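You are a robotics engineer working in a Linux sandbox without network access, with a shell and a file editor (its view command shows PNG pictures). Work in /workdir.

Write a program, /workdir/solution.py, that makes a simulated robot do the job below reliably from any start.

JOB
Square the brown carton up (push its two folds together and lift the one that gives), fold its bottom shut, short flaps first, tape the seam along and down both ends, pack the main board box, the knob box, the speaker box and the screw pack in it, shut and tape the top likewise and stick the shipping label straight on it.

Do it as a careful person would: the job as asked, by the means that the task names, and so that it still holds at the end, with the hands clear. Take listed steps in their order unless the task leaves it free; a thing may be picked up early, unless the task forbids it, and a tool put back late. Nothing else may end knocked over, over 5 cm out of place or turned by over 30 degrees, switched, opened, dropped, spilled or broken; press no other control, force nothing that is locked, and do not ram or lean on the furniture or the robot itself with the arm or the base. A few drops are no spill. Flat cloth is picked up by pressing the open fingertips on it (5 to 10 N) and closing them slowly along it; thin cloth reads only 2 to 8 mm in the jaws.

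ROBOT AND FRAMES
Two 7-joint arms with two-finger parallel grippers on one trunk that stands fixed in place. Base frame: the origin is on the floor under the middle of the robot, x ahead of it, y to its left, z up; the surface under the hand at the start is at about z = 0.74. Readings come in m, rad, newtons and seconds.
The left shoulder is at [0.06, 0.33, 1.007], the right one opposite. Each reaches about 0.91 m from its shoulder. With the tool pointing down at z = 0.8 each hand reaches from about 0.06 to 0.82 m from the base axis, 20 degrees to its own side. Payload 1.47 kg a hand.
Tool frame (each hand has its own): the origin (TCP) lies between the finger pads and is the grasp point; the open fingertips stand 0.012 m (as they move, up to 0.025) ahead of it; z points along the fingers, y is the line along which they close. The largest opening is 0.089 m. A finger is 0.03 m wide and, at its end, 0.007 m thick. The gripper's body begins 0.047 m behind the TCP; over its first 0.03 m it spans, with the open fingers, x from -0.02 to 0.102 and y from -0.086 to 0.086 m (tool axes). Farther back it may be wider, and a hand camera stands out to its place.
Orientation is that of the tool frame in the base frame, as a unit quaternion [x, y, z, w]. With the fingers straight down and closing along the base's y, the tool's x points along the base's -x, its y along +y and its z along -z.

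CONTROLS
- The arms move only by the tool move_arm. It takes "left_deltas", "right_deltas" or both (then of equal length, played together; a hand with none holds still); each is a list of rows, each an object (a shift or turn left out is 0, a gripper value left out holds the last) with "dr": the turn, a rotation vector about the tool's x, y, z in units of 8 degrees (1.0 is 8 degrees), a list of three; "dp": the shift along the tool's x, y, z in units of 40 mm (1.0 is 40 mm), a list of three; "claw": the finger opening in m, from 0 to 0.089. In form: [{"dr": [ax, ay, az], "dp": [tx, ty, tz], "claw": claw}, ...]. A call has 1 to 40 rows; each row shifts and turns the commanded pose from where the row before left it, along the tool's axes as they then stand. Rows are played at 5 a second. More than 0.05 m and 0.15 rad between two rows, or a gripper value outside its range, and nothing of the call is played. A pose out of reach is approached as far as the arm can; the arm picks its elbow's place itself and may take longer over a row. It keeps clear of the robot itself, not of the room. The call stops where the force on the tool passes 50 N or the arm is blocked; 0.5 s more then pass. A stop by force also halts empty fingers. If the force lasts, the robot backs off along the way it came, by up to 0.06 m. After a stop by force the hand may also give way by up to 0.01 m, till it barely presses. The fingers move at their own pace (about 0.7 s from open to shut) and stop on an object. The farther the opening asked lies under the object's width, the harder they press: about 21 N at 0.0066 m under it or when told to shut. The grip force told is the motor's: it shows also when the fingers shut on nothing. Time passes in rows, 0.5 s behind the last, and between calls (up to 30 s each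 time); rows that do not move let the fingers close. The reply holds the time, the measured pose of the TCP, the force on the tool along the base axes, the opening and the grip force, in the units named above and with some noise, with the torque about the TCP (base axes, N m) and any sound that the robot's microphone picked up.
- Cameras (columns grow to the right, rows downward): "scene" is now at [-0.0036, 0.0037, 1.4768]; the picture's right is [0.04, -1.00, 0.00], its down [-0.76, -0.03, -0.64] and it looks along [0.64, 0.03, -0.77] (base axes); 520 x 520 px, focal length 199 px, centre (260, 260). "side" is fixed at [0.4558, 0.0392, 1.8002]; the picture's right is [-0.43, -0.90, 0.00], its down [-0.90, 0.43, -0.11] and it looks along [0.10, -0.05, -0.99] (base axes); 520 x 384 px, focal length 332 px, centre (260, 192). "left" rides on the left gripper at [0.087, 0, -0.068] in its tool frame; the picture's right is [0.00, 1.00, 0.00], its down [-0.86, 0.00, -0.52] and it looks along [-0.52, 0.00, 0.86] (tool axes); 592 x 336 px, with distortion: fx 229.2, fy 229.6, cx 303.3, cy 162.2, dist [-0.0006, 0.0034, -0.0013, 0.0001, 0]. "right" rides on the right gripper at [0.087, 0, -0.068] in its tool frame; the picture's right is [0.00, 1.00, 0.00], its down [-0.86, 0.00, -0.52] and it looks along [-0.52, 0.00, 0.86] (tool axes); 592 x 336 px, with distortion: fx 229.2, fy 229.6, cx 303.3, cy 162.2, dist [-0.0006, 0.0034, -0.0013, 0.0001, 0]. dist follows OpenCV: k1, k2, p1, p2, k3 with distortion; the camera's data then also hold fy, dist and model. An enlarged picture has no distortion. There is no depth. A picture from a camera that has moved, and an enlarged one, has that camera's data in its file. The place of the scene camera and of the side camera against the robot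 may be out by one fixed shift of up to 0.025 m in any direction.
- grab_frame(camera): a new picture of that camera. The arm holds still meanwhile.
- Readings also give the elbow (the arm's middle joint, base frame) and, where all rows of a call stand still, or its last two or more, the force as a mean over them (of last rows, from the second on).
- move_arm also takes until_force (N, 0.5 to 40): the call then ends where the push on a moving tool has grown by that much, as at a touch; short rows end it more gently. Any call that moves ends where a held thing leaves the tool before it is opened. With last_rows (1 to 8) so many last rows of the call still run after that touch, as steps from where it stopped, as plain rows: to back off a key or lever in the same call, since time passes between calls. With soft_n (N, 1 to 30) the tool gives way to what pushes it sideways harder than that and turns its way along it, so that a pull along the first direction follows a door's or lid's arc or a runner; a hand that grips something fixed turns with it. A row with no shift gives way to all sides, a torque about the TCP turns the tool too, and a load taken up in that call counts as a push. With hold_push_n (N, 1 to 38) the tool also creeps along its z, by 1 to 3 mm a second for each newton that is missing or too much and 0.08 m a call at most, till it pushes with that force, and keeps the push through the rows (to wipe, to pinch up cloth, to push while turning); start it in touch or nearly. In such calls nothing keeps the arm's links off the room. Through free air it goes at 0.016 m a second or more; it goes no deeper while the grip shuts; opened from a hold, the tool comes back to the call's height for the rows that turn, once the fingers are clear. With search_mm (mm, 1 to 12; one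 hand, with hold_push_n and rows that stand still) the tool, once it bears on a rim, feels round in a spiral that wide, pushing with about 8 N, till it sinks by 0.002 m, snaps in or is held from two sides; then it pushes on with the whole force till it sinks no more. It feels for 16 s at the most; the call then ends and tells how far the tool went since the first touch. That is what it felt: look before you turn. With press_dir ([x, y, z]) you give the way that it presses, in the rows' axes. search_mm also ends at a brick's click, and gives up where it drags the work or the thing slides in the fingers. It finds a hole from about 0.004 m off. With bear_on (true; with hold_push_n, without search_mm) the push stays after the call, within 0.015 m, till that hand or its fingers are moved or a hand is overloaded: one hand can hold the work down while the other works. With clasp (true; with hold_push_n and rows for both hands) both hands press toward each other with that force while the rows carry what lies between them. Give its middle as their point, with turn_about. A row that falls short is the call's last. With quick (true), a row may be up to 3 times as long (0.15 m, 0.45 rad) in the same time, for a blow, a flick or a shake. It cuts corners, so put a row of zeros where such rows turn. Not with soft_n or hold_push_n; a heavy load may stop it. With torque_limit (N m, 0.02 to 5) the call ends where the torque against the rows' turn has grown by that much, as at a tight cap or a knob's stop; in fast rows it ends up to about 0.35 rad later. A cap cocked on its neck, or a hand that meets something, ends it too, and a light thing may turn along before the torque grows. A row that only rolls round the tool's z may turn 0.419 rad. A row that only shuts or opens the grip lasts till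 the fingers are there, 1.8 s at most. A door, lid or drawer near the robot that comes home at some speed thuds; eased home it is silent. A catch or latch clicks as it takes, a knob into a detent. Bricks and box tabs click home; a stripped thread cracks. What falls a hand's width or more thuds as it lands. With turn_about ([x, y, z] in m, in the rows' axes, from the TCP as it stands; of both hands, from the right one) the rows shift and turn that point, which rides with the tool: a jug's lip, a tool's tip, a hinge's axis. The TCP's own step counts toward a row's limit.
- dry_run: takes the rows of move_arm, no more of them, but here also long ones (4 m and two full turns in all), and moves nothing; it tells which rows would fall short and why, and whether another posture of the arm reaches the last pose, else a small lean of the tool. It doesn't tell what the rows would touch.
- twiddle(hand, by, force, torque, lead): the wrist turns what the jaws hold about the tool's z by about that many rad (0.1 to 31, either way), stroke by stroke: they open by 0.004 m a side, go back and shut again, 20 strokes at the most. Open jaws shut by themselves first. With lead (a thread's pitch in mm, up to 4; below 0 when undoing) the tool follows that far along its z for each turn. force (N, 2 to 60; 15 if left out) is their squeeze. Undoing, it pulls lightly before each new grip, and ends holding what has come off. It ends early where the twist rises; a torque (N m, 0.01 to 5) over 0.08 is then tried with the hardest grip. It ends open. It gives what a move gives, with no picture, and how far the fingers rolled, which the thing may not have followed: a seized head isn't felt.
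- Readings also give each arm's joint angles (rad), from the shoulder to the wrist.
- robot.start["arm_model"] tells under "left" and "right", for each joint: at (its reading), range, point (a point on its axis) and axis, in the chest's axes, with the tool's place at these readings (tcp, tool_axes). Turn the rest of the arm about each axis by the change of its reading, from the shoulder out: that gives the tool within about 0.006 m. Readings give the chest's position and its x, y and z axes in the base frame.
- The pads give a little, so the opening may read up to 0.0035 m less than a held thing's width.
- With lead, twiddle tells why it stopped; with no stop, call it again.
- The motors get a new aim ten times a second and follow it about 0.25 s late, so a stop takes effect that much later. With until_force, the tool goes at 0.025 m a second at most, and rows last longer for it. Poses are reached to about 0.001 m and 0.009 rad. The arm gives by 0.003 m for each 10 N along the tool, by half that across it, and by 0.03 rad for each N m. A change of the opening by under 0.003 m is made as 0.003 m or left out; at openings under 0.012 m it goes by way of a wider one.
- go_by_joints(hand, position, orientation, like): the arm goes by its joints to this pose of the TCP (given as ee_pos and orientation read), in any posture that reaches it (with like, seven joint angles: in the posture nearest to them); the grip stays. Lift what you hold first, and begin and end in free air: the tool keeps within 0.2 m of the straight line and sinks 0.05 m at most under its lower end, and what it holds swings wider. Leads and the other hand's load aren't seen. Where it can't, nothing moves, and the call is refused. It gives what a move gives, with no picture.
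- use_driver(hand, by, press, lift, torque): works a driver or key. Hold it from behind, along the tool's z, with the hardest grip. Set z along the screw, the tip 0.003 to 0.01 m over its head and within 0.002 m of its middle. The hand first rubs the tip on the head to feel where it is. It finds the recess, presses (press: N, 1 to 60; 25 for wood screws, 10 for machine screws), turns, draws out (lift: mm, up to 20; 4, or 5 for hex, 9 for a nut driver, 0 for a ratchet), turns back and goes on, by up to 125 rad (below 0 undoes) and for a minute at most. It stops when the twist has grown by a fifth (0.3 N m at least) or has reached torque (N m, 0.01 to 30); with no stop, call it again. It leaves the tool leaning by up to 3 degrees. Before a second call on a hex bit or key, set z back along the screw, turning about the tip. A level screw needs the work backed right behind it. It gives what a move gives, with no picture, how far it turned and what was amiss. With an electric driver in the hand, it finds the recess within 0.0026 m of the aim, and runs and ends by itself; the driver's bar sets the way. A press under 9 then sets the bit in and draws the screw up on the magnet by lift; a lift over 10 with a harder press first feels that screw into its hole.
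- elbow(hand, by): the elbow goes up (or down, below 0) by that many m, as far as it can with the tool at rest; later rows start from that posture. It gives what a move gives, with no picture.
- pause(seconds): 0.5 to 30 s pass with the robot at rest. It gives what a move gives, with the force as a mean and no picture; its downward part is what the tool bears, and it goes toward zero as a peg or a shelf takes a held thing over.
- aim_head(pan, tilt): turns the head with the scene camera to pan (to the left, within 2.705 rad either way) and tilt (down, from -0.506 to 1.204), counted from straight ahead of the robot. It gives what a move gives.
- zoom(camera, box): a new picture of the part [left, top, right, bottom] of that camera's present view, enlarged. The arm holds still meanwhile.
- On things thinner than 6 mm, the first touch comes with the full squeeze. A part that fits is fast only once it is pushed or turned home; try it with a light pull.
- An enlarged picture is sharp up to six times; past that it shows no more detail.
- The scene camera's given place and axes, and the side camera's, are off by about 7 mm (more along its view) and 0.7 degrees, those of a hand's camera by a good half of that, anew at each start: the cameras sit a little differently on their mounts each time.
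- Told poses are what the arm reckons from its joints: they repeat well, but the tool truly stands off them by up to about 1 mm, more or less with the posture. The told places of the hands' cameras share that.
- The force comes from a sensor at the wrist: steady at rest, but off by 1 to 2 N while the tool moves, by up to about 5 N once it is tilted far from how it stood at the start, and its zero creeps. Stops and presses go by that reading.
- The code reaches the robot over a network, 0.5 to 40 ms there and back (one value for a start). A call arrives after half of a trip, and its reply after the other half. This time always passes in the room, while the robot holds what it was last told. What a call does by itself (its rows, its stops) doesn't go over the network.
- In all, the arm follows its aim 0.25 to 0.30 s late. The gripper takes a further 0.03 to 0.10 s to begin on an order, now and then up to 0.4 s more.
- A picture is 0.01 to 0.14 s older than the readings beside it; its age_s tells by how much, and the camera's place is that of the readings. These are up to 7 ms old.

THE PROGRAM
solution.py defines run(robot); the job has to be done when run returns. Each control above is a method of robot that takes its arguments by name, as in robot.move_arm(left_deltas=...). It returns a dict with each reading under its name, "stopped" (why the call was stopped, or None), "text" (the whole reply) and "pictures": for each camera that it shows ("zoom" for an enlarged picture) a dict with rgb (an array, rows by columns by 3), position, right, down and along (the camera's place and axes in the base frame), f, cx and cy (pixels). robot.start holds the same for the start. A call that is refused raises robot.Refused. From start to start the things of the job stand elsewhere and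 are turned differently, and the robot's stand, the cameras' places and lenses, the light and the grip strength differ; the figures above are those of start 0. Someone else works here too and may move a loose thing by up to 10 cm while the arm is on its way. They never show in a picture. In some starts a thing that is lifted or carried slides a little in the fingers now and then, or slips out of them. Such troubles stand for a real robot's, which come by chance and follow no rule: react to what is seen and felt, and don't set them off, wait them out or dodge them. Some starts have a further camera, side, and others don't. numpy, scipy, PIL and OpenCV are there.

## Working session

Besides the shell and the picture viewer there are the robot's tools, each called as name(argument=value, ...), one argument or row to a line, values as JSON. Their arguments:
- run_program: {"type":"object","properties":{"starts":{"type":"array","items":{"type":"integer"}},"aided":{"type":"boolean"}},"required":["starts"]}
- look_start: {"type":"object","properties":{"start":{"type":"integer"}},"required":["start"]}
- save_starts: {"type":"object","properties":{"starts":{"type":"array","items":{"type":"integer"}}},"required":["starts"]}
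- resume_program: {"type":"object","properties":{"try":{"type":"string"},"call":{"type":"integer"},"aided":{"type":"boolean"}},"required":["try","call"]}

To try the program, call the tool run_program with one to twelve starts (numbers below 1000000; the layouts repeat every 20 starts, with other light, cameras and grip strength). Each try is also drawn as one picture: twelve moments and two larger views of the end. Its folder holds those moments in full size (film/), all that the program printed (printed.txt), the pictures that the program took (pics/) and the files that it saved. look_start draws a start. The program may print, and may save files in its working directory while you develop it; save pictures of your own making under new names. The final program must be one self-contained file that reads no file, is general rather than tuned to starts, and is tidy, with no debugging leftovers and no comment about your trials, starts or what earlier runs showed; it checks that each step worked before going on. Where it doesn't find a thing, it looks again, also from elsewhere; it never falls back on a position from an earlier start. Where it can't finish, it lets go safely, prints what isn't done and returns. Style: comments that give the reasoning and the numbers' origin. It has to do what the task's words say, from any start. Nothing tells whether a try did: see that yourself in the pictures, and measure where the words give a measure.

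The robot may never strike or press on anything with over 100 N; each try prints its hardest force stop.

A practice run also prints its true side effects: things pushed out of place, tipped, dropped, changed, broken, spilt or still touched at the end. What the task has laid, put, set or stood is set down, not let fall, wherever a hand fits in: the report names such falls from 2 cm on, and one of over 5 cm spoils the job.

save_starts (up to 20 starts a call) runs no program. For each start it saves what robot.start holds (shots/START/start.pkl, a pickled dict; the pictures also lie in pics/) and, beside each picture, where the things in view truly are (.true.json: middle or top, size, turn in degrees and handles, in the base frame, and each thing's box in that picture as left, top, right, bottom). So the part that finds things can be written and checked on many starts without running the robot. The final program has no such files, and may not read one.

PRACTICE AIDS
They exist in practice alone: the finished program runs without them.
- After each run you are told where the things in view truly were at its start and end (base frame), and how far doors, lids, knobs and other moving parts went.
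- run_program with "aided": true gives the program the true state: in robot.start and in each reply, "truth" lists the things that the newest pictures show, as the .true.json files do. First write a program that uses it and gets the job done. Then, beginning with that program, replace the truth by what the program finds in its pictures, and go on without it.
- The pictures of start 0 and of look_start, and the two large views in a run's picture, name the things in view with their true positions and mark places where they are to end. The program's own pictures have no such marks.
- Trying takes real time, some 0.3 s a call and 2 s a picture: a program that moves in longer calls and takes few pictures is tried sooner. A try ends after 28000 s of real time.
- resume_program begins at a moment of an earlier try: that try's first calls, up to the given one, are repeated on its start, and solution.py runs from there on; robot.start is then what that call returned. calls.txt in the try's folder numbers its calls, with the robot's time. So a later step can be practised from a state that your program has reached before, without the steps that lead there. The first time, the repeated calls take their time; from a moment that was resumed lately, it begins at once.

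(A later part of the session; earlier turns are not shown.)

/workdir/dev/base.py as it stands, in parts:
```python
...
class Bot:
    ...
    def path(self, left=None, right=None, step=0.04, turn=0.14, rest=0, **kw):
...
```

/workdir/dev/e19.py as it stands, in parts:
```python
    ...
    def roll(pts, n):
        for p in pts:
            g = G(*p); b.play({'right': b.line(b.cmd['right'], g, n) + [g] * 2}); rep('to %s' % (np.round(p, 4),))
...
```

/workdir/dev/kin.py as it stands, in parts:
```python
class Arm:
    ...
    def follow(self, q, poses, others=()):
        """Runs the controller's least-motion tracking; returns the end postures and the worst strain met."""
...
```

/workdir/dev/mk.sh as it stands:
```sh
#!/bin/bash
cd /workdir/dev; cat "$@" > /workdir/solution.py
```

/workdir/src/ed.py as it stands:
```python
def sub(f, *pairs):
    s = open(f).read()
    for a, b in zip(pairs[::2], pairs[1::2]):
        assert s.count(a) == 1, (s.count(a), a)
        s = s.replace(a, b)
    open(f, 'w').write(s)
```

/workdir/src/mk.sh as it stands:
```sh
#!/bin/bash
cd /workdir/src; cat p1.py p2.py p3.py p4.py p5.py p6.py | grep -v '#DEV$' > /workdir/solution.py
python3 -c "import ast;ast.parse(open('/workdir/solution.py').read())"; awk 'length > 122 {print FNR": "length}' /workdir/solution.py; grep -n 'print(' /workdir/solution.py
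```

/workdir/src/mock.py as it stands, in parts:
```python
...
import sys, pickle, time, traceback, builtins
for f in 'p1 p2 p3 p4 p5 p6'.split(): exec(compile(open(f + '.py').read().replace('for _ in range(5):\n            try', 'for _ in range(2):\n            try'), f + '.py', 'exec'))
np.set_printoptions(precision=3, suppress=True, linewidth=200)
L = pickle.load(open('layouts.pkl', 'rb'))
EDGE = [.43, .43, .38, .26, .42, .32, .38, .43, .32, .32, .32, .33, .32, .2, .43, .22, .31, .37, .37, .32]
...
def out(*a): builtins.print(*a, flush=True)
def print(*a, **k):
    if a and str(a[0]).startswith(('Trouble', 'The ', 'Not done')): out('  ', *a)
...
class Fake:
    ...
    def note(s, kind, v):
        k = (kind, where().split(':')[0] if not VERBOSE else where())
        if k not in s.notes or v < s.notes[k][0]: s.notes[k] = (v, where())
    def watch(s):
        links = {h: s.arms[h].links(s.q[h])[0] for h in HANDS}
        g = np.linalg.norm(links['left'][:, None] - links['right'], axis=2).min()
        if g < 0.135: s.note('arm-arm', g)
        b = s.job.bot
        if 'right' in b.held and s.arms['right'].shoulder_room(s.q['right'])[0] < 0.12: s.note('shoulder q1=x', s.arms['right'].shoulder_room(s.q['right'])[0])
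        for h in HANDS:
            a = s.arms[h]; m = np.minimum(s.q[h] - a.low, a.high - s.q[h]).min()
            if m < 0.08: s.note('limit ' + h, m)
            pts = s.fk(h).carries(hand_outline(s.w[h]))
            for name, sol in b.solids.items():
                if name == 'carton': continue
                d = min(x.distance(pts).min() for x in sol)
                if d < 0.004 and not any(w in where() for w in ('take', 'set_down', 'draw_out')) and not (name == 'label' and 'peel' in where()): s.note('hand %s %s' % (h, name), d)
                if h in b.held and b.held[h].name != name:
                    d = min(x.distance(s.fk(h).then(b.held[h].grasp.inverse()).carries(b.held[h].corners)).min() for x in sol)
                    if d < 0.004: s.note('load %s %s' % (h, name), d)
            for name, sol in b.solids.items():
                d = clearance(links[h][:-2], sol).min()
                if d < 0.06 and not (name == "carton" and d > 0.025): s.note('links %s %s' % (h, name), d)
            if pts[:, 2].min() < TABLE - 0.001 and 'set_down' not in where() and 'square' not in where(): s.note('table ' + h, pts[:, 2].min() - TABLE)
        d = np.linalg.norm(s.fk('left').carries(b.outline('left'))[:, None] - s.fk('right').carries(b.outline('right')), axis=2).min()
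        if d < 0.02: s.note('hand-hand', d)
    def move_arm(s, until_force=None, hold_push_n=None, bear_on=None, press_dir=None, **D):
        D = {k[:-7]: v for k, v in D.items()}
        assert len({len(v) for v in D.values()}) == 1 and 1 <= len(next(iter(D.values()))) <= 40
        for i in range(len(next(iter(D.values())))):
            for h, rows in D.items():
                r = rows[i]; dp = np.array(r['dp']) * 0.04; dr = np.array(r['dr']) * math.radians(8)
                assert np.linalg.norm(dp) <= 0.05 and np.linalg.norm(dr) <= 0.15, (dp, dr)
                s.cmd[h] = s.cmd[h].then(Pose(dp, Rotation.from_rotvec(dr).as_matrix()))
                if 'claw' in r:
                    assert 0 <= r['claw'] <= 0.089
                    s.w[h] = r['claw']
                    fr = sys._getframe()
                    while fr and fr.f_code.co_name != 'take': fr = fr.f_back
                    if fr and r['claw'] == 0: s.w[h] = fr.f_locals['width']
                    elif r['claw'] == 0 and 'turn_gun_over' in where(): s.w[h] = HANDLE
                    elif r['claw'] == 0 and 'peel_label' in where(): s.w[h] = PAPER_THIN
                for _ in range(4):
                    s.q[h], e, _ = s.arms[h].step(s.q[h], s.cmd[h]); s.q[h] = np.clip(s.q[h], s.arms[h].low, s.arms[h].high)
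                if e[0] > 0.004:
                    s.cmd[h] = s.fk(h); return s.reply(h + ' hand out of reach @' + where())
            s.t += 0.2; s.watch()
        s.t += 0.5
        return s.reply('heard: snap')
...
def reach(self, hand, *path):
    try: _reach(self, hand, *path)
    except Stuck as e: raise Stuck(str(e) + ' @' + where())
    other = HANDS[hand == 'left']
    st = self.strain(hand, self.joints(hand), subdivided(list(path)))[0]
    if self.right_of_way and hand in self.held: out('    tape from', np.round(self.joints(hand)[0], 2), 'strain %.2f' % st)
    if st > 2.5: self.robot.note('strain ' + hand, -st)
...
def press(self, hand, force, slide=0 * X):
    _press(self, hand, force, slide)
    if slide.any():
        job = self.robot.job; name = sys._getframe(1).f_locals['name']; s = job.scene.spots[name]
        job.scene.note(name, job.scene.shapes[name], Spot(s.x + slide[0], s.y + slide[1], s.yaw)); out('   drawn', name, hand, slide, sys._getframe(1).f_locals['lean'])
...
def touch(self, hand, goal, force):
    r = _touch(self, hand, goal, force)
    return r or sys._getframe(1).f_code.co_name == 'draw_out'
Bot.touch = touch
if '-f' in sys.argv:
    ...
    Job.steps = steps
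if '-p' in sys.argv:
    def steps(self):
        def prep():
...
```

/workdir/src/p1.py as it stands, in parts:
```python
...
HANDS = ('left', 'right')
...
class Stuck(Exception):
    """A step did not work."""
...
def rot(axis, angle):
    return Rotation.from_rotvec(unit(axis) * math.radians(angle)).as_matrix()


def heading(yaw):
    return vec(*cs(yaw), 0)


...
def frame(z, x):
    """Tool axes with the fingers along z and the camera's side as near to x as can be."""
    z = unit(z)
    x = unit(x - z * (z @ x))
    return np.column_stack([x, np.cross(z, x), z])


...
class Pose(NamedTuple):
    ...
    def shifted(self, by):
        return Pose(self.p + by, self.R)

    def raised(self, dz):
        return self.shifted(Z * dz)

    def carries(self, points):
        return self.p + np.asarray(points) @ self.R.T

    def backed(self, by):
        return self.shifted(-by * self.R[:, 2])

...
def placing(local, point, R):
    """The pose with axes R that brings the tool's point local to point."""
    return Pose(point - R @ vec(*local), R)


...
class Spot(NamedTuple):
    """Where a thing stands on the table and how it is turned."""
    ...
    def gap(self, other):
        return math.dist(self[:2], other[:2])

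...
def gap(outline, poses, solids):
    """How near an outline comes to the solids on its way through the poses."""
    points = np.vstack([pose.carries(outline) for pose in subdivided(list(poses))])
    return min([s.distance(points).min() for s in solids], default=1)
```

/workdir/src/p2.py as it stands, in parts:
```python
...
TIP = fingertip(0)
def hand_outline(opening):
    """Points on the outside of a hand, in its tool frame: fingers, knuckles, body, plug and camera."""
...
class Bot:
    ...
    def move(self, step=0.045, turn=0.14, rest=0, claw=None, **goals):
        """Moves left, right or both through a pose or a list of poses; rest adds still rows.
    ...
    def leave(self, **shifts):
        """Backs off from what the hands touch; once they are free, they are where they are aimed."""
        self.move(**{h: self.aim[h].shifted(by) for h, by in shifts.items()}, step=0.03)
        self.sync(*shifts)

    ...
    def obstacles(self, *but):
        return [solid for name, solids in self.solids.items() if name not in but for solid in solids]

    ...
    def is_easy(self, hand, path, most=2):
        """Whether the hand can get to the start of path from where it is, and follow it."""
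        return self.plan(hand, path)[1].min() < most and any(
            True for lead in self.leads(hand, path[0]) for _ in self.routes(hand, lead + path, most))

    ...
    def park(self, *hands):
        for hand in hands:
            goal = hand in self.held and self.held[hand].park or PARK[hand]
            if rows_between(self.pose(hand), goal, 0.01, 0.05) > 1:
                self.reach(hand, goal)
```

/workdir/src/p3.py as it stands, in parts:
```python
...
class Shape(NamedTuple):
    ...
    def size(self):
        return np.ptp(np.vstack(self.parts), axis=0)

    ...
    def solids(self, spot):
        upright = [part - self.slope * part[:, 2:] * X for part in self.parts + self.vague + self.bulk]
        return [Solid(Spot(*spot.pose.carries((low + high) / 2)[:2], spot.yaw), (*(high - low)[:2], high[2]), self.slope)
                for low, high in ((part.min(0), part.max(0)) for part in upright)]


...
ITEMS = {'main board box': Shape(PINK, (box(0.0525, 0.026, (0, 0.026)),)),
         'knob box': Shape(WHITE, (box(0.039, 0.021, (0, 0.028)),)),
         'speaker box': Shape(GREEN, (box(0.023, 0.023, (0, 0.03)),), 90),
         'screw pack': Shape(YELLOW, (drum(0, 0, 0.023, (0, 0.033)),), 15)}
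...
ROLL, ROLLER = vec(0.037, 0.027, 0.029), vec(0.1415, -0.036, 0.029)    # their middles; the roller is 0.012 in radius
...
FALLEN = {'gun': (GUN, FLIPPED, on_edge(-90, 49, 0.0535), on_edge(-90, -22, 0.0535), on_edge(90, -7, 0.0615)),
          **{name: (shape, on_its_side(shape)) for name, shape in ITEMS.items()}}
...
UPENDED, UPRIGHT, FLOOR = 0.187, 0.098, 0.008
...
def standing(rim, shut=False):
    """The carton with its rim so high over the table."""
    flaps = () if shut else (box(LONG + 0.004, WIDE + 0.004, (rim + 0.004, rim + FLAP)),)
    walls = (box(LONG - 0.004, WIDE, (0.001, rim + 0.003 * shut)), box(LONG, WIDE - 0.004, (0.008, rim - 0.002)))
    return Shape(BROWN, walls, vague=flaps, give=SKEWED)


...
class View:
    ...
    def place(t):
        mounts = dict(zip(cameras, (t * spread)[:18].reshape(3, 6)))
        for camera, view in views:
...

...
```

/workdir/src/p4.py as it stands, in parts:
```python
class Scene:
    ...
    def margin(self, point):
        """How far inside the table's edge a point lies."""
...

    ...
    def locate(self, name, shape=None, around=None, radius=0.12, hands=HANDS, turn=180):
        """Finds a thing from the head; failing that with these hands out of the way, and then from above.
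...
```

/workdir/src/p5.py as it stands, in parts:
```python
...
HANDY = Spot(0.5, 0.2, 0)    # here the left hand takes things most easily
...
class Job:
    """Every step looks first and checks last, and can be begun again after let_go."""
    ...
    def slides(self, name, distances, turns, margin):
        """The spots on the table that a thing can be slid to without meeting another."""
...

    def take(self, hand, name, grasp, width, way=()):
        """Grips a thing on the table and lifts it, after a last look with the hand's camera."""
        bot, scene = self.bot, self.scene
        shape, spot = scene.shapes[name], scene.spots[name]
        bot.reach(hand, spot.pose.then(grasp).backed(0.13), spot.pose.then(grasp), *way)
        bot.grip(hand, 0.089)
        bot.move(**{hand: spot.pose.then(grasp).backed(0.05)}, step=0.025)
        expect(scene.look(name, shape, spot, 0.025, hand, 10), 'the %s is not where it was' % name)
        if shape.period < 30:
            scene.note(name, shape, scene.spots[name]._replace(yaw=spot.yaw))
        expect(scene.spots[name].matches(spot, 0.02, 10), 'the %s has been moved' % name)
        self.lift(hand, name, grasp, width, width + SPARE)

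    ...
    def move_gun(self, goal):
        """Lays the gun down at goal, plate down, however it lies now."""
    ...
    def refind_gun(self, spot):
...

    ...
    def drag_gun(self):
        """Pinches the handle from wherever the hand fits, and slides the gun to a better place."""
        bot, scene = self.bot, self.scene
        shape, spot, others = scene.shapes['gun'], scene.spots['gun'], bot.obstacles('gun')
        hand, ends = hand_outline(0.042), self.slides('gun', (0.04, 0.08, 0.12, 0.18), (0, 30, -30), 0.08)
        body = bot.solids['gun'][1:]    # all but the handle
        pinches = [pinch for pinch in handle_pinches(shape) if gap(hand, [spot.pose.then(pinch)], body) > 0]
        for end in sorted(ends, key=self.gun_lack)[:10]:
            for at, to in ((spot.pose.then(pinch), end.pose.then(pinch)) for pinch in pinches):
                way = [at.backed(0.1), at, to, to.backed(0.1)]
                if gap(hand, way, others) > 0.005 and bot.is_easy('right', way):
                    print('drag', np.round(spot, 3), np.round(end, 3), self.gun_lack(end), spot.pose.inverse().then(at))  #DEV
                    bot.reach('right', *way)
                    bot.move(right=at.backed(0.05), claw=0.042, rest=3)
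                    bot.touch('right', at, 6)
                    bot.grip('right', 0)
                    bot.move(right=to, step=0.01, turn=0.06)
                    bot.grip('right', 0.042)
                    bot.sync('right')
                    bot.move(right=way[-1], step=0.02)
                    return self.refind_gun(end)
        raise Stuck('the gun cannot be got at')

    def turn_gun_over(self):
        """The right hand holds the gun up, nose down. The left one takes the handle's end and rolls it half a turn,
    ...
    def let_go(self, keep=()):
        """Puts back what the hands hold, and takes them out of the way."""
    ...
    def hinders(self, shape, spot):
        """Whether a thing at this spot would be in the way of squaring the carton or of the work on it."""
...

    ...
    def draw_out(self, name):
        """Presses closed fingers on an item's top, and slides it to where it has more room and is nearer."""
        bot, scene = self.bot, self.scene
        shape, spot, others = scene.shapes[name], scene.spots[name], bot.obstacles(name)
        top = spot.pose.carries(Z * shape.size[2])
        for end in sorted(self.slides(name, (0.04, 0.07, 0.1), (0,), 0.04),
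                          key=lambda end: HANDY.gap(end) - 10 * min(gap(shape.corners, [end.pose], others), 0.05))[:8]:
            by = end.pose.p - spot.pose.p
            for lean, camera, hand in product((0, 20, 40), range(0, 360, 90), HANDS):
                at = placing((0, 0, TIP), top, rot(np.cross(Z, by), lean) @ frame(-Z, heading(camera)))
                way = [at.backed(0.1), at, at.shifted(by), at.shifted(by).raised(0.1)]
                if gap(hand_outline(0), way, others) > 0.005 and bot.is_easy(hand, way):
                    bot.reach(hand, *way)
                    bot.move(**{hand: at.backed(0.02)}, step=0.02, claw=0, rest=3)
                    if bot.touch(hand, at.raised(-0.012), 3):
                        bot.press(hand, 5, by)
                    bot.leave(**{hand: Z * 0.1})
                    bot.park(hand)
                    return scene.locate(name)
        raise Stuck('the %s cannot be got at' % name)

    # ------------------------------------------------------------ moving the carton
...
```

```bash
cd /workdir/src; cp p5.py p5_v10.py; cat > /tmp/e.py <<'EOF'
import sys; sys.path.insert(0, '/workdir/src')
import ed
ed.sub('p5.py',
'''        """Presses closed fingers on an item's top, and slides it to where it has more room and is nearer."""
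        bot, scene = self.bot, self.scene
        shape, spot, others = scene.shapes[name], scene.spots[name], bot.obstacles(name)
        top = spot.pose.carries(Z * shape.size[2])
        for end in sorted(self.slides(name, (0.04, 0.07, 0.1), (0,), 0.04),
                          key=lambda end: HANDY.gap(end) - 10 * min(gap(shape.corners, [end.pose], others), 0.05))[:8]:
            by = end.pose.p - spot.pose.p
            for lean, camera, hand in product((0, 20, 40), range(0, 360, 90), HANDS):
                at = placing((0, 0, TIP), top, rot(np.cross(Z, by), lean) @ frame(-Z, heading(camera)))
                way = [at.backed(0.1), at, at.shifted(by), at.shifted(by).raised(0.1)]
                if gap(hand_outline(0), way, others) > 0.005 and bot.is_easy(hand, way):
                    bot.reach(hand, *way)
                    bot.move(**{hand: at.backed(0.02)}, step=0.02, claw=0, rest=3)
                    if bot.touch(hand, at.raised(-0.012), 3):
                        bot.press(hand, 5, by)
                    bot.leave(**{hand: Z * 0.1})
                    bot.park(hand)
                    return scene.locate(name)
        raise Stuck('the %s cannot be got at' % name)
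''', '''        """Slides an item to where it has more room and is nearer."""
        shape, others = self.scene.shapes[name], self.bot.obstacles(name)
        ends = sorted(self.slides(name, (0.04, 0.07, 0.1), (0,), 0.04),
                      key=lambda end: HANDY.gap(end) - 10 * min(gap(shape.corners, [end.pose], others), 0.05))
        self.shove(name, Z * shape.size[2], ends, 5)
        self.scene.locate(name)
''',
'''    def take(self, hand, name, grasp, width, way=()):
''', '''    def shove(self, name, top, ends, force):
        """Presses closed fingers on a point on a thing's top, and slides it to the first end that a hand can follow."""
        bot, pose, others = self.bot, self.scene.spots[name].pose, self.bot.obstacles(name)
        for end, lean, camera, hand in product(ends[:8], (0, 20, 40), range(0, 360, 90), HANDS):
            by = end.pose.p - pose.p
            at = placing((0, 0, TIP), pose.carries(top), rot(np.cross(Z, by), lean) @ frame(-Z, heading(camera)))
            way = [at.backed(0.1), at, at.shifted(by), at.shifted(by).raised(0.1)]
            if gap(hand_outline(0), way, others) > 0.005 and bot.is_easy(hand, way):
                print('shove', name, hand, np.round(by, 3), lean, camera)  #DEV
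                bot.reach(hand, *way)
                bot.move(**{hand: at.backed(0.02)}, step=0.02, claw=0, rest=3)
                if bot.touch(hand, at.raised(-0.012), 3):
                    bot.press(hand, force, by)
                bot.leave(**{hand: Z * 0.1})
                bot.park(hand)
                return end
        raise Stuck('the %s cannot be got at' % name)

    def take(self, hand, name, grasp, width, way=()):
''',
'''        """Pinches the handle from wherever the hand fits, and slides the gun to a better place."""
''', '''        """Slides the gun to a better place: by its handle, pinched from wherever the hand fits, or else by its roll."""
''',
'''                    return self.refind_gun(end)
        raise Stuck('the gun cannot be got at')
''', '''                    return self.refind_gun(end)
        top = np.append(shape.rest.carries(ROLL)[:2], shape.bulk[0][:, 2].max())
        self.refind_gun(self.shove('gun', top, sorted(self.slides('gun', (0.06, 0.12), (0,), 0.08), key=self.gun_lack), 10))
''',
'''        for _ in range(4):
            if 'right' in bot.held:
''', '''        for _ in range(5):
            if 'right' in bot.held:
''')
ed.sub('mock.py',
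'''if '-p' in sys.argv:
''', '''if '-d' in sys.argv:
    def steps(self):
        def falls():
            rng = np.random.default_rng(self.bot.robot.seed); g = self.gun_home
            for k in ITEMS:
                if self.hinders(ITEMS[k], self.scene.spots[k]): self.bot.solids.pop(k, None)
            for i in range(6):
                self.height = (UPENDED, UPRIGHT)[i % 2]; self.scene.note('carton', standing(self.height), self.along)
                while True:
                    k = rng.integers(5); shape = FALLEN['gun'][k]
                    spot = Spot(self.along.x + rng.uniform(-0.05, 0.25), self.along.y + rng.uniform(-0.22, 0.0), rng.choice([0, 180, rng.uniform(0, 360)], p=[.5, .2, .3]) + rng.normal(0, 10))
                    pts = np.vstack([shape.corners] + [np.linspace(shape.parts[0][0], shape.parts[0][-1], 8)])
                    d = gap(pts, [spot.pose], self.bot.obstacles('gun'))
                    if -0.002 < d < 0.03 and self.scene.margin(spot) > 0.06: break
                self.scene.note('gun', shape, spot); t0 = time.time()
                out('  fall', k, np.round(np.subtract(spot, (*self.along[:2], 0)), 3), 'gap %.3f' % d, 'height', self.height)
                for _ in range(3):
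                    try: self.move_gun(g); out('     ok %.0f' % (time.time() - t0)); break
                    except Stuck as e:
                        out('     FAILED', e); self.let_go()
                        if 'got at' in str(e) or 'no room' in str(e): break
        return [('look', self.look_round), ('falls', falls)]
    Job.steps = steps
if '-p' in sys.argv:
''',
'''    return r or sys._getframe(1).f_code.co_name == 'draw_out'
''', '''    return r or sys._getframe(1).f_code.co_name == 'shove'
''',
'''('take', 'set_down', 'draw_out')''', '''('take', 'set_down', 'shove')''')
EOF
python3 /tmp/e.py; sed -n 1,16p mock.py; sed -n 110,143p mock.py;  export OMP_NUM_THREADS=1; (timeout 500 python3 mock.py -d 11 13 5 0 > /tmp/m1.txt 2>&1 &) ; timeout 500 python3 mock.py -d 12 15 8 7 > /tmp/m2.txt 2>&1; sleep 20; cat /tmp/m1.txt /tmp/m2.txt | grep -v "hand-hand\|joints\|shoulder" | cut -c1-150
```

```text
# dry run of the job with a kinematic robot and a scene that always confirms the program's expectation
import sys, pickle, time, traceback, builtins
for f in 'p1 p2 p3 p4 p5 p6'.split(): exec(compile(open(f + '.py').read().replace('for _ in range(5):\n            try', 'for _ in range(2):\n            try'), f + '.py', 'exec'))
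np.set_printoptions(precision=3, suppress=True, linewidth=200)
L = pickle.load(open('layouts.pkl', 'rb'))
EDGE = [.43, .43, .38, .26, .42, .32, .38, .43, .32, .32, .32, .33, .32, .2, .43, .22, .31, .37, .37, .32]
VERBOSE = '-v' in sys.argv
def out(*a): builtins.print(*a, flush=True)
def print(*a, **k):
    if a and str(a[0]).startswith(('Trouble', 'The ', 'Not done')): out('  ', *a)
def where():
    fr = [f for f in traceback.extract_stack() if f.filename == 'p5.py']
    return '/'.join('%s:%d' % (f.name, f.lineno) for f in fr if f.name != '<lambda>')
def expect(c, trouble):
    if not c and not any(w in trouble for w in ('felt', 'do not meet', 'does not meet', 'not where they', 'not cut', 'did not get down', 'missed', 'does not bear', 'straight on', 'not meet the')):
        raise Stuck(trouble + ' @' + where())
def survey(self):
    n = self.bot.robot.n; l = L[n]; e = EDGE[n]
    if '-g' in sys.argv: l, e = generate(self.bot.robot.seed); out('   e=%.2f' % e, ' '.join('%s(%.2f %.2f %.0f)' % (k[:2], *v) for k, v in l.items()))
    self.bot.park(*HANDS)
    self.table = np.float32([[e, -0.75], [e + 0.7, -0.75], [e + 0.7, 0.45], [e, 0.45]]).reshape(-1, 1, 2)
    self.note('carton', FLAT, Spot(*l['carton'])); self.note('gun', GUN, Spot(*l['gun'])); self.note('label', LABEL, Spot(*l['shipping label']))
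    self.note('leaflet', LEAFLET, Spot(e + 0.465, -0.25, 0))
    for k in ITEMS: self.note(k, ITEMS[k], Spot(*l[k]))
    if '-r' in sys.argv:
        rng = np.random.default_rng(self.bot.robot.seed)
        for k in list(rng.permutation(list(ITEMS)))[:1]:
            k = str(k)
            for _ in range(200):
                s = Spot(*(vec(*l[k][:2]) + heading(rng.uniform(0, 360))[:2] * rng.uniform(0.05, 0.1)), l[k][2] + rng.uniform(-40, 40))
                dense = np.vstack([ITEMS[k].corners * (a, b, 1) for a in (0, .5, 1) for b in (0, 1)])
                if self.margin(s) > 0.05 and math.hypot(s.x, s.y) < .83 and gap(dense, [s.pose], self.bot.obstacles(k)) > 0.012: self.note(k, ITEMS[k], s); break
    spot = self.spots['carton']
    for hand in HANDS:
        for lean, x, back, height in ((31, -1, 0.1, 0.24), (0, 1, 0.08, 0.27)):
            pose = spot.pose.then(Pose(vec(-0.09 + SIDE[hand] * 0.05, back, height), leaning(Y, lean, x * Y))); self.bot.reach(hand, pose.shifted(self.bot.arms[hand].pull(pose.p, 0.64)))
        self.bot.park(hand)
def look(self, name, shape, around, radius, camera='scene', turn=180):
    return self.note(name, shape, around).pose
Scene.look = look
Scene.survey = survey; Scene.look = look; Scene.stands = lambda s, n, *a: True; Scene.view = lambda *a: None; Scene.follow_gun = lambda *a: None
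Job.taped = lambda *a: True; moved_by = lambda p: 0; Scene.view_of = lambda *a: type('V', (), {'fit': lambda s, sh, p: (p, 1)})()
def contains(self, name): self.scene.overlook('left', self.scene.spots['carton'], 0.38); return True
Job.contains = contains
_n = [0]
def squeeze(self, across):
    if sys._getframe(1).f_code.co_name != 'push_folds': return 0
    return 14 if 'zero' in sys._getframe(1).f_locals else 0
Job.squeeze = squeeze
_init = Job.__init__
== layout 11
  fall 1 [  0.095  -0.142 -11.932] gap 0.003 height 0.187
   drawn gun right [-0.03  -0.052  0.   ] 0
     ok 16
  fall 2 [ 0.202 -0.117 56.272] gap 0.002 height 0.098
     FAILED the gun slipped out of the fingers
     FAILED the gun slipped out of the fingers
     FAILED the gun slipped out of the fingers
  fall 2 [  0.242  -0.21  196.93 ] gap 0.014 height 0.187
     FAILED the gun slipped out of the fingers
     FAILED the gun slipped out of the fingers
     FAILED the gun slipped out of the fingers
  fall 1 [ 0.123 -0.22   1.296] gap 0.020 height 0.098
     ok 9
  fall 3 [ 0.153 -0.209 99.682] gap 0.020 height 0.187
     FAILED the gun slipped out of the fingers
     FAILED the gun slipped out of the fingers
     FAILED the gun slipped out of the fingers
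  fall 2 [ 0.134 -0.181 74.983] gap 0.006 height 0.098
     FAILED the gun slipped out of the fingers
     FAILED the gun slipped out of the fingers
     FAILED the gun slipped out of the fingers
   The carton is packed, taped and labelled.
   hand right gun -0.028 move_gun:318/lay_gun_flat:362/lift:264
   sim 564 s, 275 calls, 13 jumps, 1 spins, cpu 100
== layout 13
  fall 2 [ 0.032 -0.195 -2.896] gap 0.006 height 0.187
     FAILED the gun slipped out of the fingers
     FAILED the gun slipped out of the fingers
     FAILED the gun slipped out of the fingers
  fall 3 [ 0.029 -0.135  2.866] gap 0.006 height 0.098
     FAILED the gun slipped out of the fingers
     FAILED the gun slipped out of the fingers
     FAILED the gun slipped out of the fingers
  fall 4 [ -0.014  -0.196 163.982] gap 0.002 height 0.187
     FAILED the gun slipped out of the fingers
     FAILED the gun slipped out of the fingers
     FAILED the gun slipped out of the fingers
  fall 0 [ 0.005 -0.213 18.74 ] gap -0.001 height 0.098
     ok 3
  fall 4 [-0.003 -0.159 -6.15 ] gap 0.026 height 0.187
     FAILED the gun slipped out of the fingers
     FAILED the gun slipped out of the fingers
     FAILED the gun slipped out of the fingers
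  fall 3 [ 0.122 -0.147 32.999] gap 0.002 height 0.098
     FAILED the gun slipped out of the fingers
     FAILED the gun slipped out of the fingers
     FAILED the gun slipped out of the fingers
   The carton is packed, taped and labelled.
   hand right gun -0.028 move_gun:318/lay_gun_flat:362/lift:264
   load right leaflet 0.004 move_gun:320/take:257/lift:273
   sim 409 s, 242 calls, 23 jumps, 2 spins, cpu 49
== layout 5
  fall 3 [ 0.192 -0.107  1.097] gap -0.002 height 0.187
   drawn gun right [-0.06  -0.104  0.   ] 0
     FAILED the gun slipped out of the fingers
     FAILED the gun slipped out of the fingers
     FAILED the gun slipped out of the fingers
  fall 1 [ 0.011 -0.149  2.248] gap 0.002 height 0.098
     ok 12
  fall 2 [ 0.16  -0.121  2.721] gap -0.002 height 0.187
   drawn gun right [-0.06  -0.104  0.   ] 40
     FAILED the gun slipped out of the fingers
     FAILED the gun slipped out of the fingers
     FAILED the gun slipped out of the fingers
  fall 2 [  0.217  -0.114 198.756] gap 0.021 height 0.098
     FAILED the gun slipped out of the fingers
     FAILED the gun slipped out of the fingers
     FAILED the gun slipped out of the fingers
  fall 2 [  0.152  -0.178 351.043] gap 0.004 height 0.187
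     FAILED the gun slipped out of the fingers
     FAILED the gun slipped out of the fingers
     FAILED the gun slipped out of the fingers
  fall 0 [-0.05  -0.207  7.953] gap 0.024 height 0.098
     ok 3
   The carton is packed, taped and labelled.
   hand right gun -0.028 move_gun:318/lay_gun_flat:362/lift:264
   sim 519 s, 274 calls, 16 jumps, 0 spins, cpu 72
== layout 0
  fall 2 [  0.108  -0.152 182.74 ] gap 0.029 height 0.187
     FAILED the gun slipped out of the fingers
     FAILED the gun slipped out of the fingers
     FAILED the gun slipped out of the fingers
  fall 1 [  0.186  -0.167 -12.884] gap 0.006 height 0.098
     ok 11
  fall 0 [ 0.01  -0.2   -2.586] gap 0.027 height 0.187
     ok 2
  fall 4 [  0.186  -0.129 270.718] gap 0.028 height 0.098
== layout 12
  fall 3 [  0.234  -0.178 -12.056] gap 0.007 height 0.187
     FAILED the gun slipped out of the fingers
     FAILED the gun slipped out of the fingers
     FAILED the gun slipped out of the fingers
  fall 2 [-0.018 -0.163  8.868] gap 0.018 height 0.098
     FAILED the gun slipped out of the fingers
     FAILED the gun slipped out of the fingers
     FAILED the gun slipped out of the fingers
  fall 2 [  0.228  -0.163 176.556] gap 0.022 height 0.187
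     FAILED the gun slipped out of the fingers
     FAILED the gun slipped out of the fingers
     FAILED the gun slipped out of the fingers
  fall 1 [ 0.13  -0.128 -1.288] gap 0.003 height 0.098
   drawn gun right [-0.03  -0.052  0.   ] 0
     ok 16
  fall 4 [ 0.222 -0.158 92.311] gap 0.027 height 0.187
     FAILED the gun slipped out of the fingers
     FAILED the gun slipped out of the fingers
     FAILED the gun slipped out of the fingers
  fall 4 [ 0.144 -0.192 13.171] gap 0.013 height 0.098
     FAILED the gun slipped out of the fingers
     FAILED the gun slipped out of the fingers
     FAILED the gun slipped out of the fingers
   The carton is packed, taped and labelled.
   hand right gun -0.028 move_gun:318/lay_gun_flat:362/lift:264
   sim 467 s, 251 calls, 22 jumps, 0 spins, cpu 62
== layout 15
  fall 3 [ 0.138 -0.126  3.41 ] gap 0.003 height 0.187
   drawn gun right [ 0.   -0.06  0.  ] 20
     FAILED the gun slipped out of the fingers
     FAILED the gun slipped out of the fingers
     FAILED the gun slipped out of the fingers
  fall 2 [  0.009  -0.199 244.729] gap 0.016 height 0.098
     FAILED the gun slipped out of the fingers
     FAILED the gun slipped out of the fingers
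     FAILED the gun slipped out of the fingers
  fall 3 [ 0.136 -0.162 12.97 ] gap 0.005 height 0.187
     FAILED the gun slipped out of the fingers
     FAILED the gun slipped out of the fingers
     FAILED the gun slipped out of the fingers
  fall 3 [ 0.143 -0.195 -1.074] gap 0.001 height 0.098
     FAILED the gun slipped out of the fingers
     FAILED the gun slipped out of the fingers
     FAILED the gun slipped out of the fingers
  fall 1 [ 0.016 -0.186  3.582] gap 0.018 height 0.187
     ok 10
  fall 3 [ -0.002  -0.182 181.653] gap 0.007 height 0.098
     FAILED the gun slipped out of the fingers
     FAILED the gun slipped out of the fingers
     FAILED the gun slipped out of the fingers
   The carton is packed, taped and labelled.
   hand right gun -0.028 move_gun:318/lay_gun_flat:362/lift:264
   sim 470 s, 255 calls, 23 jumps, 0 spins, cpu 57
== layout 8
  fall 3 [  0.246  -0.15  281.989] gap 0.009 height 0.187
     FAILED there is no room to lay the gun down
  fall 1 [ 0.135 -0.121 -0.82 ] gap -0.002 height 0.098
   drawn gun right [-0.03  -0.052  0.   ] 0
     ok 16
  fall 3 [-0.031 -0.138 -3.448] gap 0.003 height 0.187
     FAILED the gun slipped out of the fingers
     FAILED the gun slipped out of the fingers
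     FAILED the gun slipped out of the fingers
  fall 4 [  0.046  -0.158 174.467] gap 0.014 height 0.098
     FAILED the gun slipped out of the fingers
     FAILED the gun slipped out of the fingers
     FAILED the gun slipped out of the fingers
  fall 0 [-0.015 -0.187 -5.438] gap 0.014 height 0.187
     ok 3
  fall 4 [ 0.182 -0.19  63.139] gap 0.021 height 0.098
     FAILED the gun slipped out of the fingers
     FAILED the gun slipped out of the fingers
     FAILED the gun slipped out of the fingers
   The carton is packed, taped and labelled.
   hand right gun -0.028 move_gun:318/lay_gun_flat:362/lift:268
   sim 412 s, 212 calls, 15 jumps, 0 spins, cpu 56
== layout 7
  fall 0 [ 0.158 -0.176  8.844] gap 0.028 height 0.187
     ok 2
  fall 0 [ -0.004  -0.161 167.749] gap 0.010 height 0.098
     ok 3
  fall 3 [ 0.121 -0.188 66.25 ] gap 0.008 height 0.187
     FAILED the gun slipped out of the fingers
     FAILED the gun slipped out of the fingers
     FAILED the gun slipped out of the fingers
  fall 2 [ 0.223 -0.187  0.353] gap 0.001 height 0.098
     FAILED the gun slipped out of the fingers
     FAILED the gun slipped out of the fingers
     FAILED the gun slipped out of the fingers
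  fall 3 [  0.193  -0.19  152.733] gap -0.001 height 0.187
     FAILED the gun slipped out of the fingers
     FAILED the gun slipped out of the fingers
     FAILED the gun slipped out of the fingers
  fall 4 [ 0.188 -0.107  3.628] gap 0.003 height 0.098
   drawn gun right [ 0.   -0.06  0.  ] 0
     FAILED the gun slipped out of the fingers
     FAILED the gun slipped out of the fingers
     FAILED the gun slipped out of the fingers
   The carton is packed, taped and labelled.
   hand right gun -0.028 move_gun:318/lay_gun_flat:362/lift:264
   sim 409 s, 222 calls, 16 jumps, 0 spins, cpu 59
```

```bash
cd /workdir; cmp solution.py src/sol_071.py && echo same; wc solution.py; ls src
```

```text
same
  2013  12735 106656 solution.py
al.py
c1.py
c2.py
cal_eval.py
cal_eval2.py
cal_load.py
cal_try.py
cal_try2.py
cal_try3.py
dbg.py
devlog.py
drops.py
dv.sh
dx.sh
ed.py
gv.py
hub.py
hub2.py
jl.py
k5.py
k6.py
lay.py
layouts.pkl
mf.py
mk.sh
mm.py
mock.py
near.py
near2.py
near3.py
near4.py
p1.py
p1_v4.py
p1_v7.py
p1_v9.py
p2.py
p2_v2.py
p2_v5.py
p2_v6.py
p2_v7.py
p2_v9.py
p3.py
p3_v4.py
p3_v6.py
p3_v7.py
p4.py
p4_v6.py
p4_v7.py
p4_v8.py
p5.py
p5_v1.py
p5_v10.py
p5_v2.py
p5_v3.py
p5_v4.py
p5_v5.py
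p5_v6.py
p5_v7.py
p5_v8.py
p5_v9.py
p6.py
p6_v7.py
r91.py
r91b.py
rp.sh
sh.py
sm.sh
sol_071.py
t1.py
t2.py
v1.py
v10.py
v2.py
v3.py
v4.py
v5.py
v6.py
v7.py
v8.py
v9.py
vload.py
x1.py
x2.py
x3.py
```

```bash
cd /workdir/src; diff p5_v10.py p5.py; cat mk.sh dv.sh
```

```text
227a228,245
>     def shove(self, name, top, ends, force):
>         """Presses closed fingers on a point on a thing's top, and slides it to the first end that a hand can follow."""
>         bot, pose, others = self.bot, self.scene.spots[name].pose, self.bot.obstacles(name)
>         for end, lean, camera, hand in product(ends[:8], (0, 20, 40), range(0, 360, 90), HANDS):
>             by = end.pose.p - pose.p
>             at = placing((0, 0, TIP), pose.carries(top), rot(np.cross(Z, by), lean) @ frame(-Z, heading(camera)))
>             way = [at.backed(0.1), at, at.shifted(by), at.shifted(by).raised(0.1)]
>             if gap(hand_outline(0), way, others) > 0.005 and bot.is_easy(hand, way):
>                 print('shove', name, hand, np.round(by, 3), lean, camera)  #DEV
>                 bot.reach(hand, *way)
>                 bot.move(**{hand: at.backed(0.02)}, step=0.02, claw=0, rest=3)
>                 if bot.touch(hand, at.raised(-0.012), 3):
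>                     bot.press(hand, force, by)
>                 bot.leave(**{hand: Z * 0.1})
>                 bot.park(hand)
>                 return end
>         raise Stuck('the %s cannot be got at' % name)
> 
292c310
<         for _ in range(4):
---
>         for _ in range(5):
351c369
<         """Pinches the handle from wherever the hand fits, and slides the gun to a better place."""
---
>         """Slides the gun to a better place: by its handle, pinched from wherever the hand fits, or else by its roll."""
371c389,390
<         raise Stuck('the gun cannot be got at')
---
>         top = np.append(shape.rest.carries(ROLL)[:2], shape.bulk[0][:, 2].max())
>         self.refind_gun(self.shove('gun', top, sorted(self.slides('gun', (0.06, 0.12), (0,), 0.08), key=self.gun_lack), 10))
495,513c514,519
<         """Presses closed fingers on an item's top, and slides it to where it has more room and is nearer."""
<         bot, scene = self.bot, self.scene
<         shape, spot, others = scene.shapes[name], scene.spots[name], bot.obstacles(name)
<         top = spot.pose.carries(Z * shape.size[2])
<         for end in sorted(self.slides(name, (0.04, 0.07, 0.1), (0,), 0.04),
<                           key=lambda end: HANDY.gap(end) - 10 * min(gap(shape.corners, [end.pose], others), 0.05))[:8]:
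<             by = end.pose.p - spot.pose.p
<             for lean, camera, hand in product((0, 20, 40), range(0, 360, 90), HANDS):
<                 at = placing((0, 0, TIP), top, rot(np.cross(Z, by), lean) @ frame(-Z, heading(camera)))
<                 way = [at.backed(0.1), at, at.shifted(by), at.shifted(by).raised(0.1)]
<                 if gap(hand_outline(0), way, others) > 0.005 and bot.is_easy(hand, way):
<                     bot.reach(hand, *way)
<                     bot.move(**{hand: at.backed(0.02)}, step=0.02, claw=0, rest=3)
<                     if bot.touch(hand, at.raised(-0.012), 3):
<                         bot.press(hand, 5, by)
<                     bot.leave(**{hand: Z * 0.1})
<                     bot.park(hand)
<                     return scene.locate(name)
<         raise Stuck('the %s cannot be got at' % name)
---
>         """Slides an item to where it has more room and is nearer."""
>         shape, others = self.scene.shapes[name], self.bot.obstacles(name)
>         ends = sorted(self.slides(name, (0.04, 0.07, 0.1), (0,), 0.04),
>                       key=lambda end: HANDY.gap(end) - 10 * min(gap(shape.corners, [end.pose], others), 0.05))
>         self.shove(name, Z * shape.size[2], ends, 5)
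>         self.scene.locate(name)
#!/bin/bash
cd /workdir/src; cat p1.py p2.py p3.py p4.py p5.py p6.py | grep -v '#DEV$' > /workdir/solution.py
python3 -c "import ast;ast.parse(open('/workdir/solution.py').read())"; awk 'length > 122 {print FNR": "length}' /workdir/solution.py; grep -n 'print(' /workdir/solution.py
#!/bin/bash
# dv.sh LAST TRIES [rundir step [patch]]  -> dev build
cd /workdir/src
if [ -n "$3" ]; then R="('$3', $4)"; grep "^#$4 " ../runs/$3/log.txt; else R=None; fi
echo "KEEP = True; LAST = $1; TRIES = $2; RESUME = $R; PATCH = '''$5'''" > /tmp/cfg.py
cat p1.py p2.py p3.py p4.py p5.py devlog.py drops.py /tmp/cfg.py x2.py > ../solution.py
python3 -c "import ast;ast.parse(open('/workdir/solution.py').read())"
```

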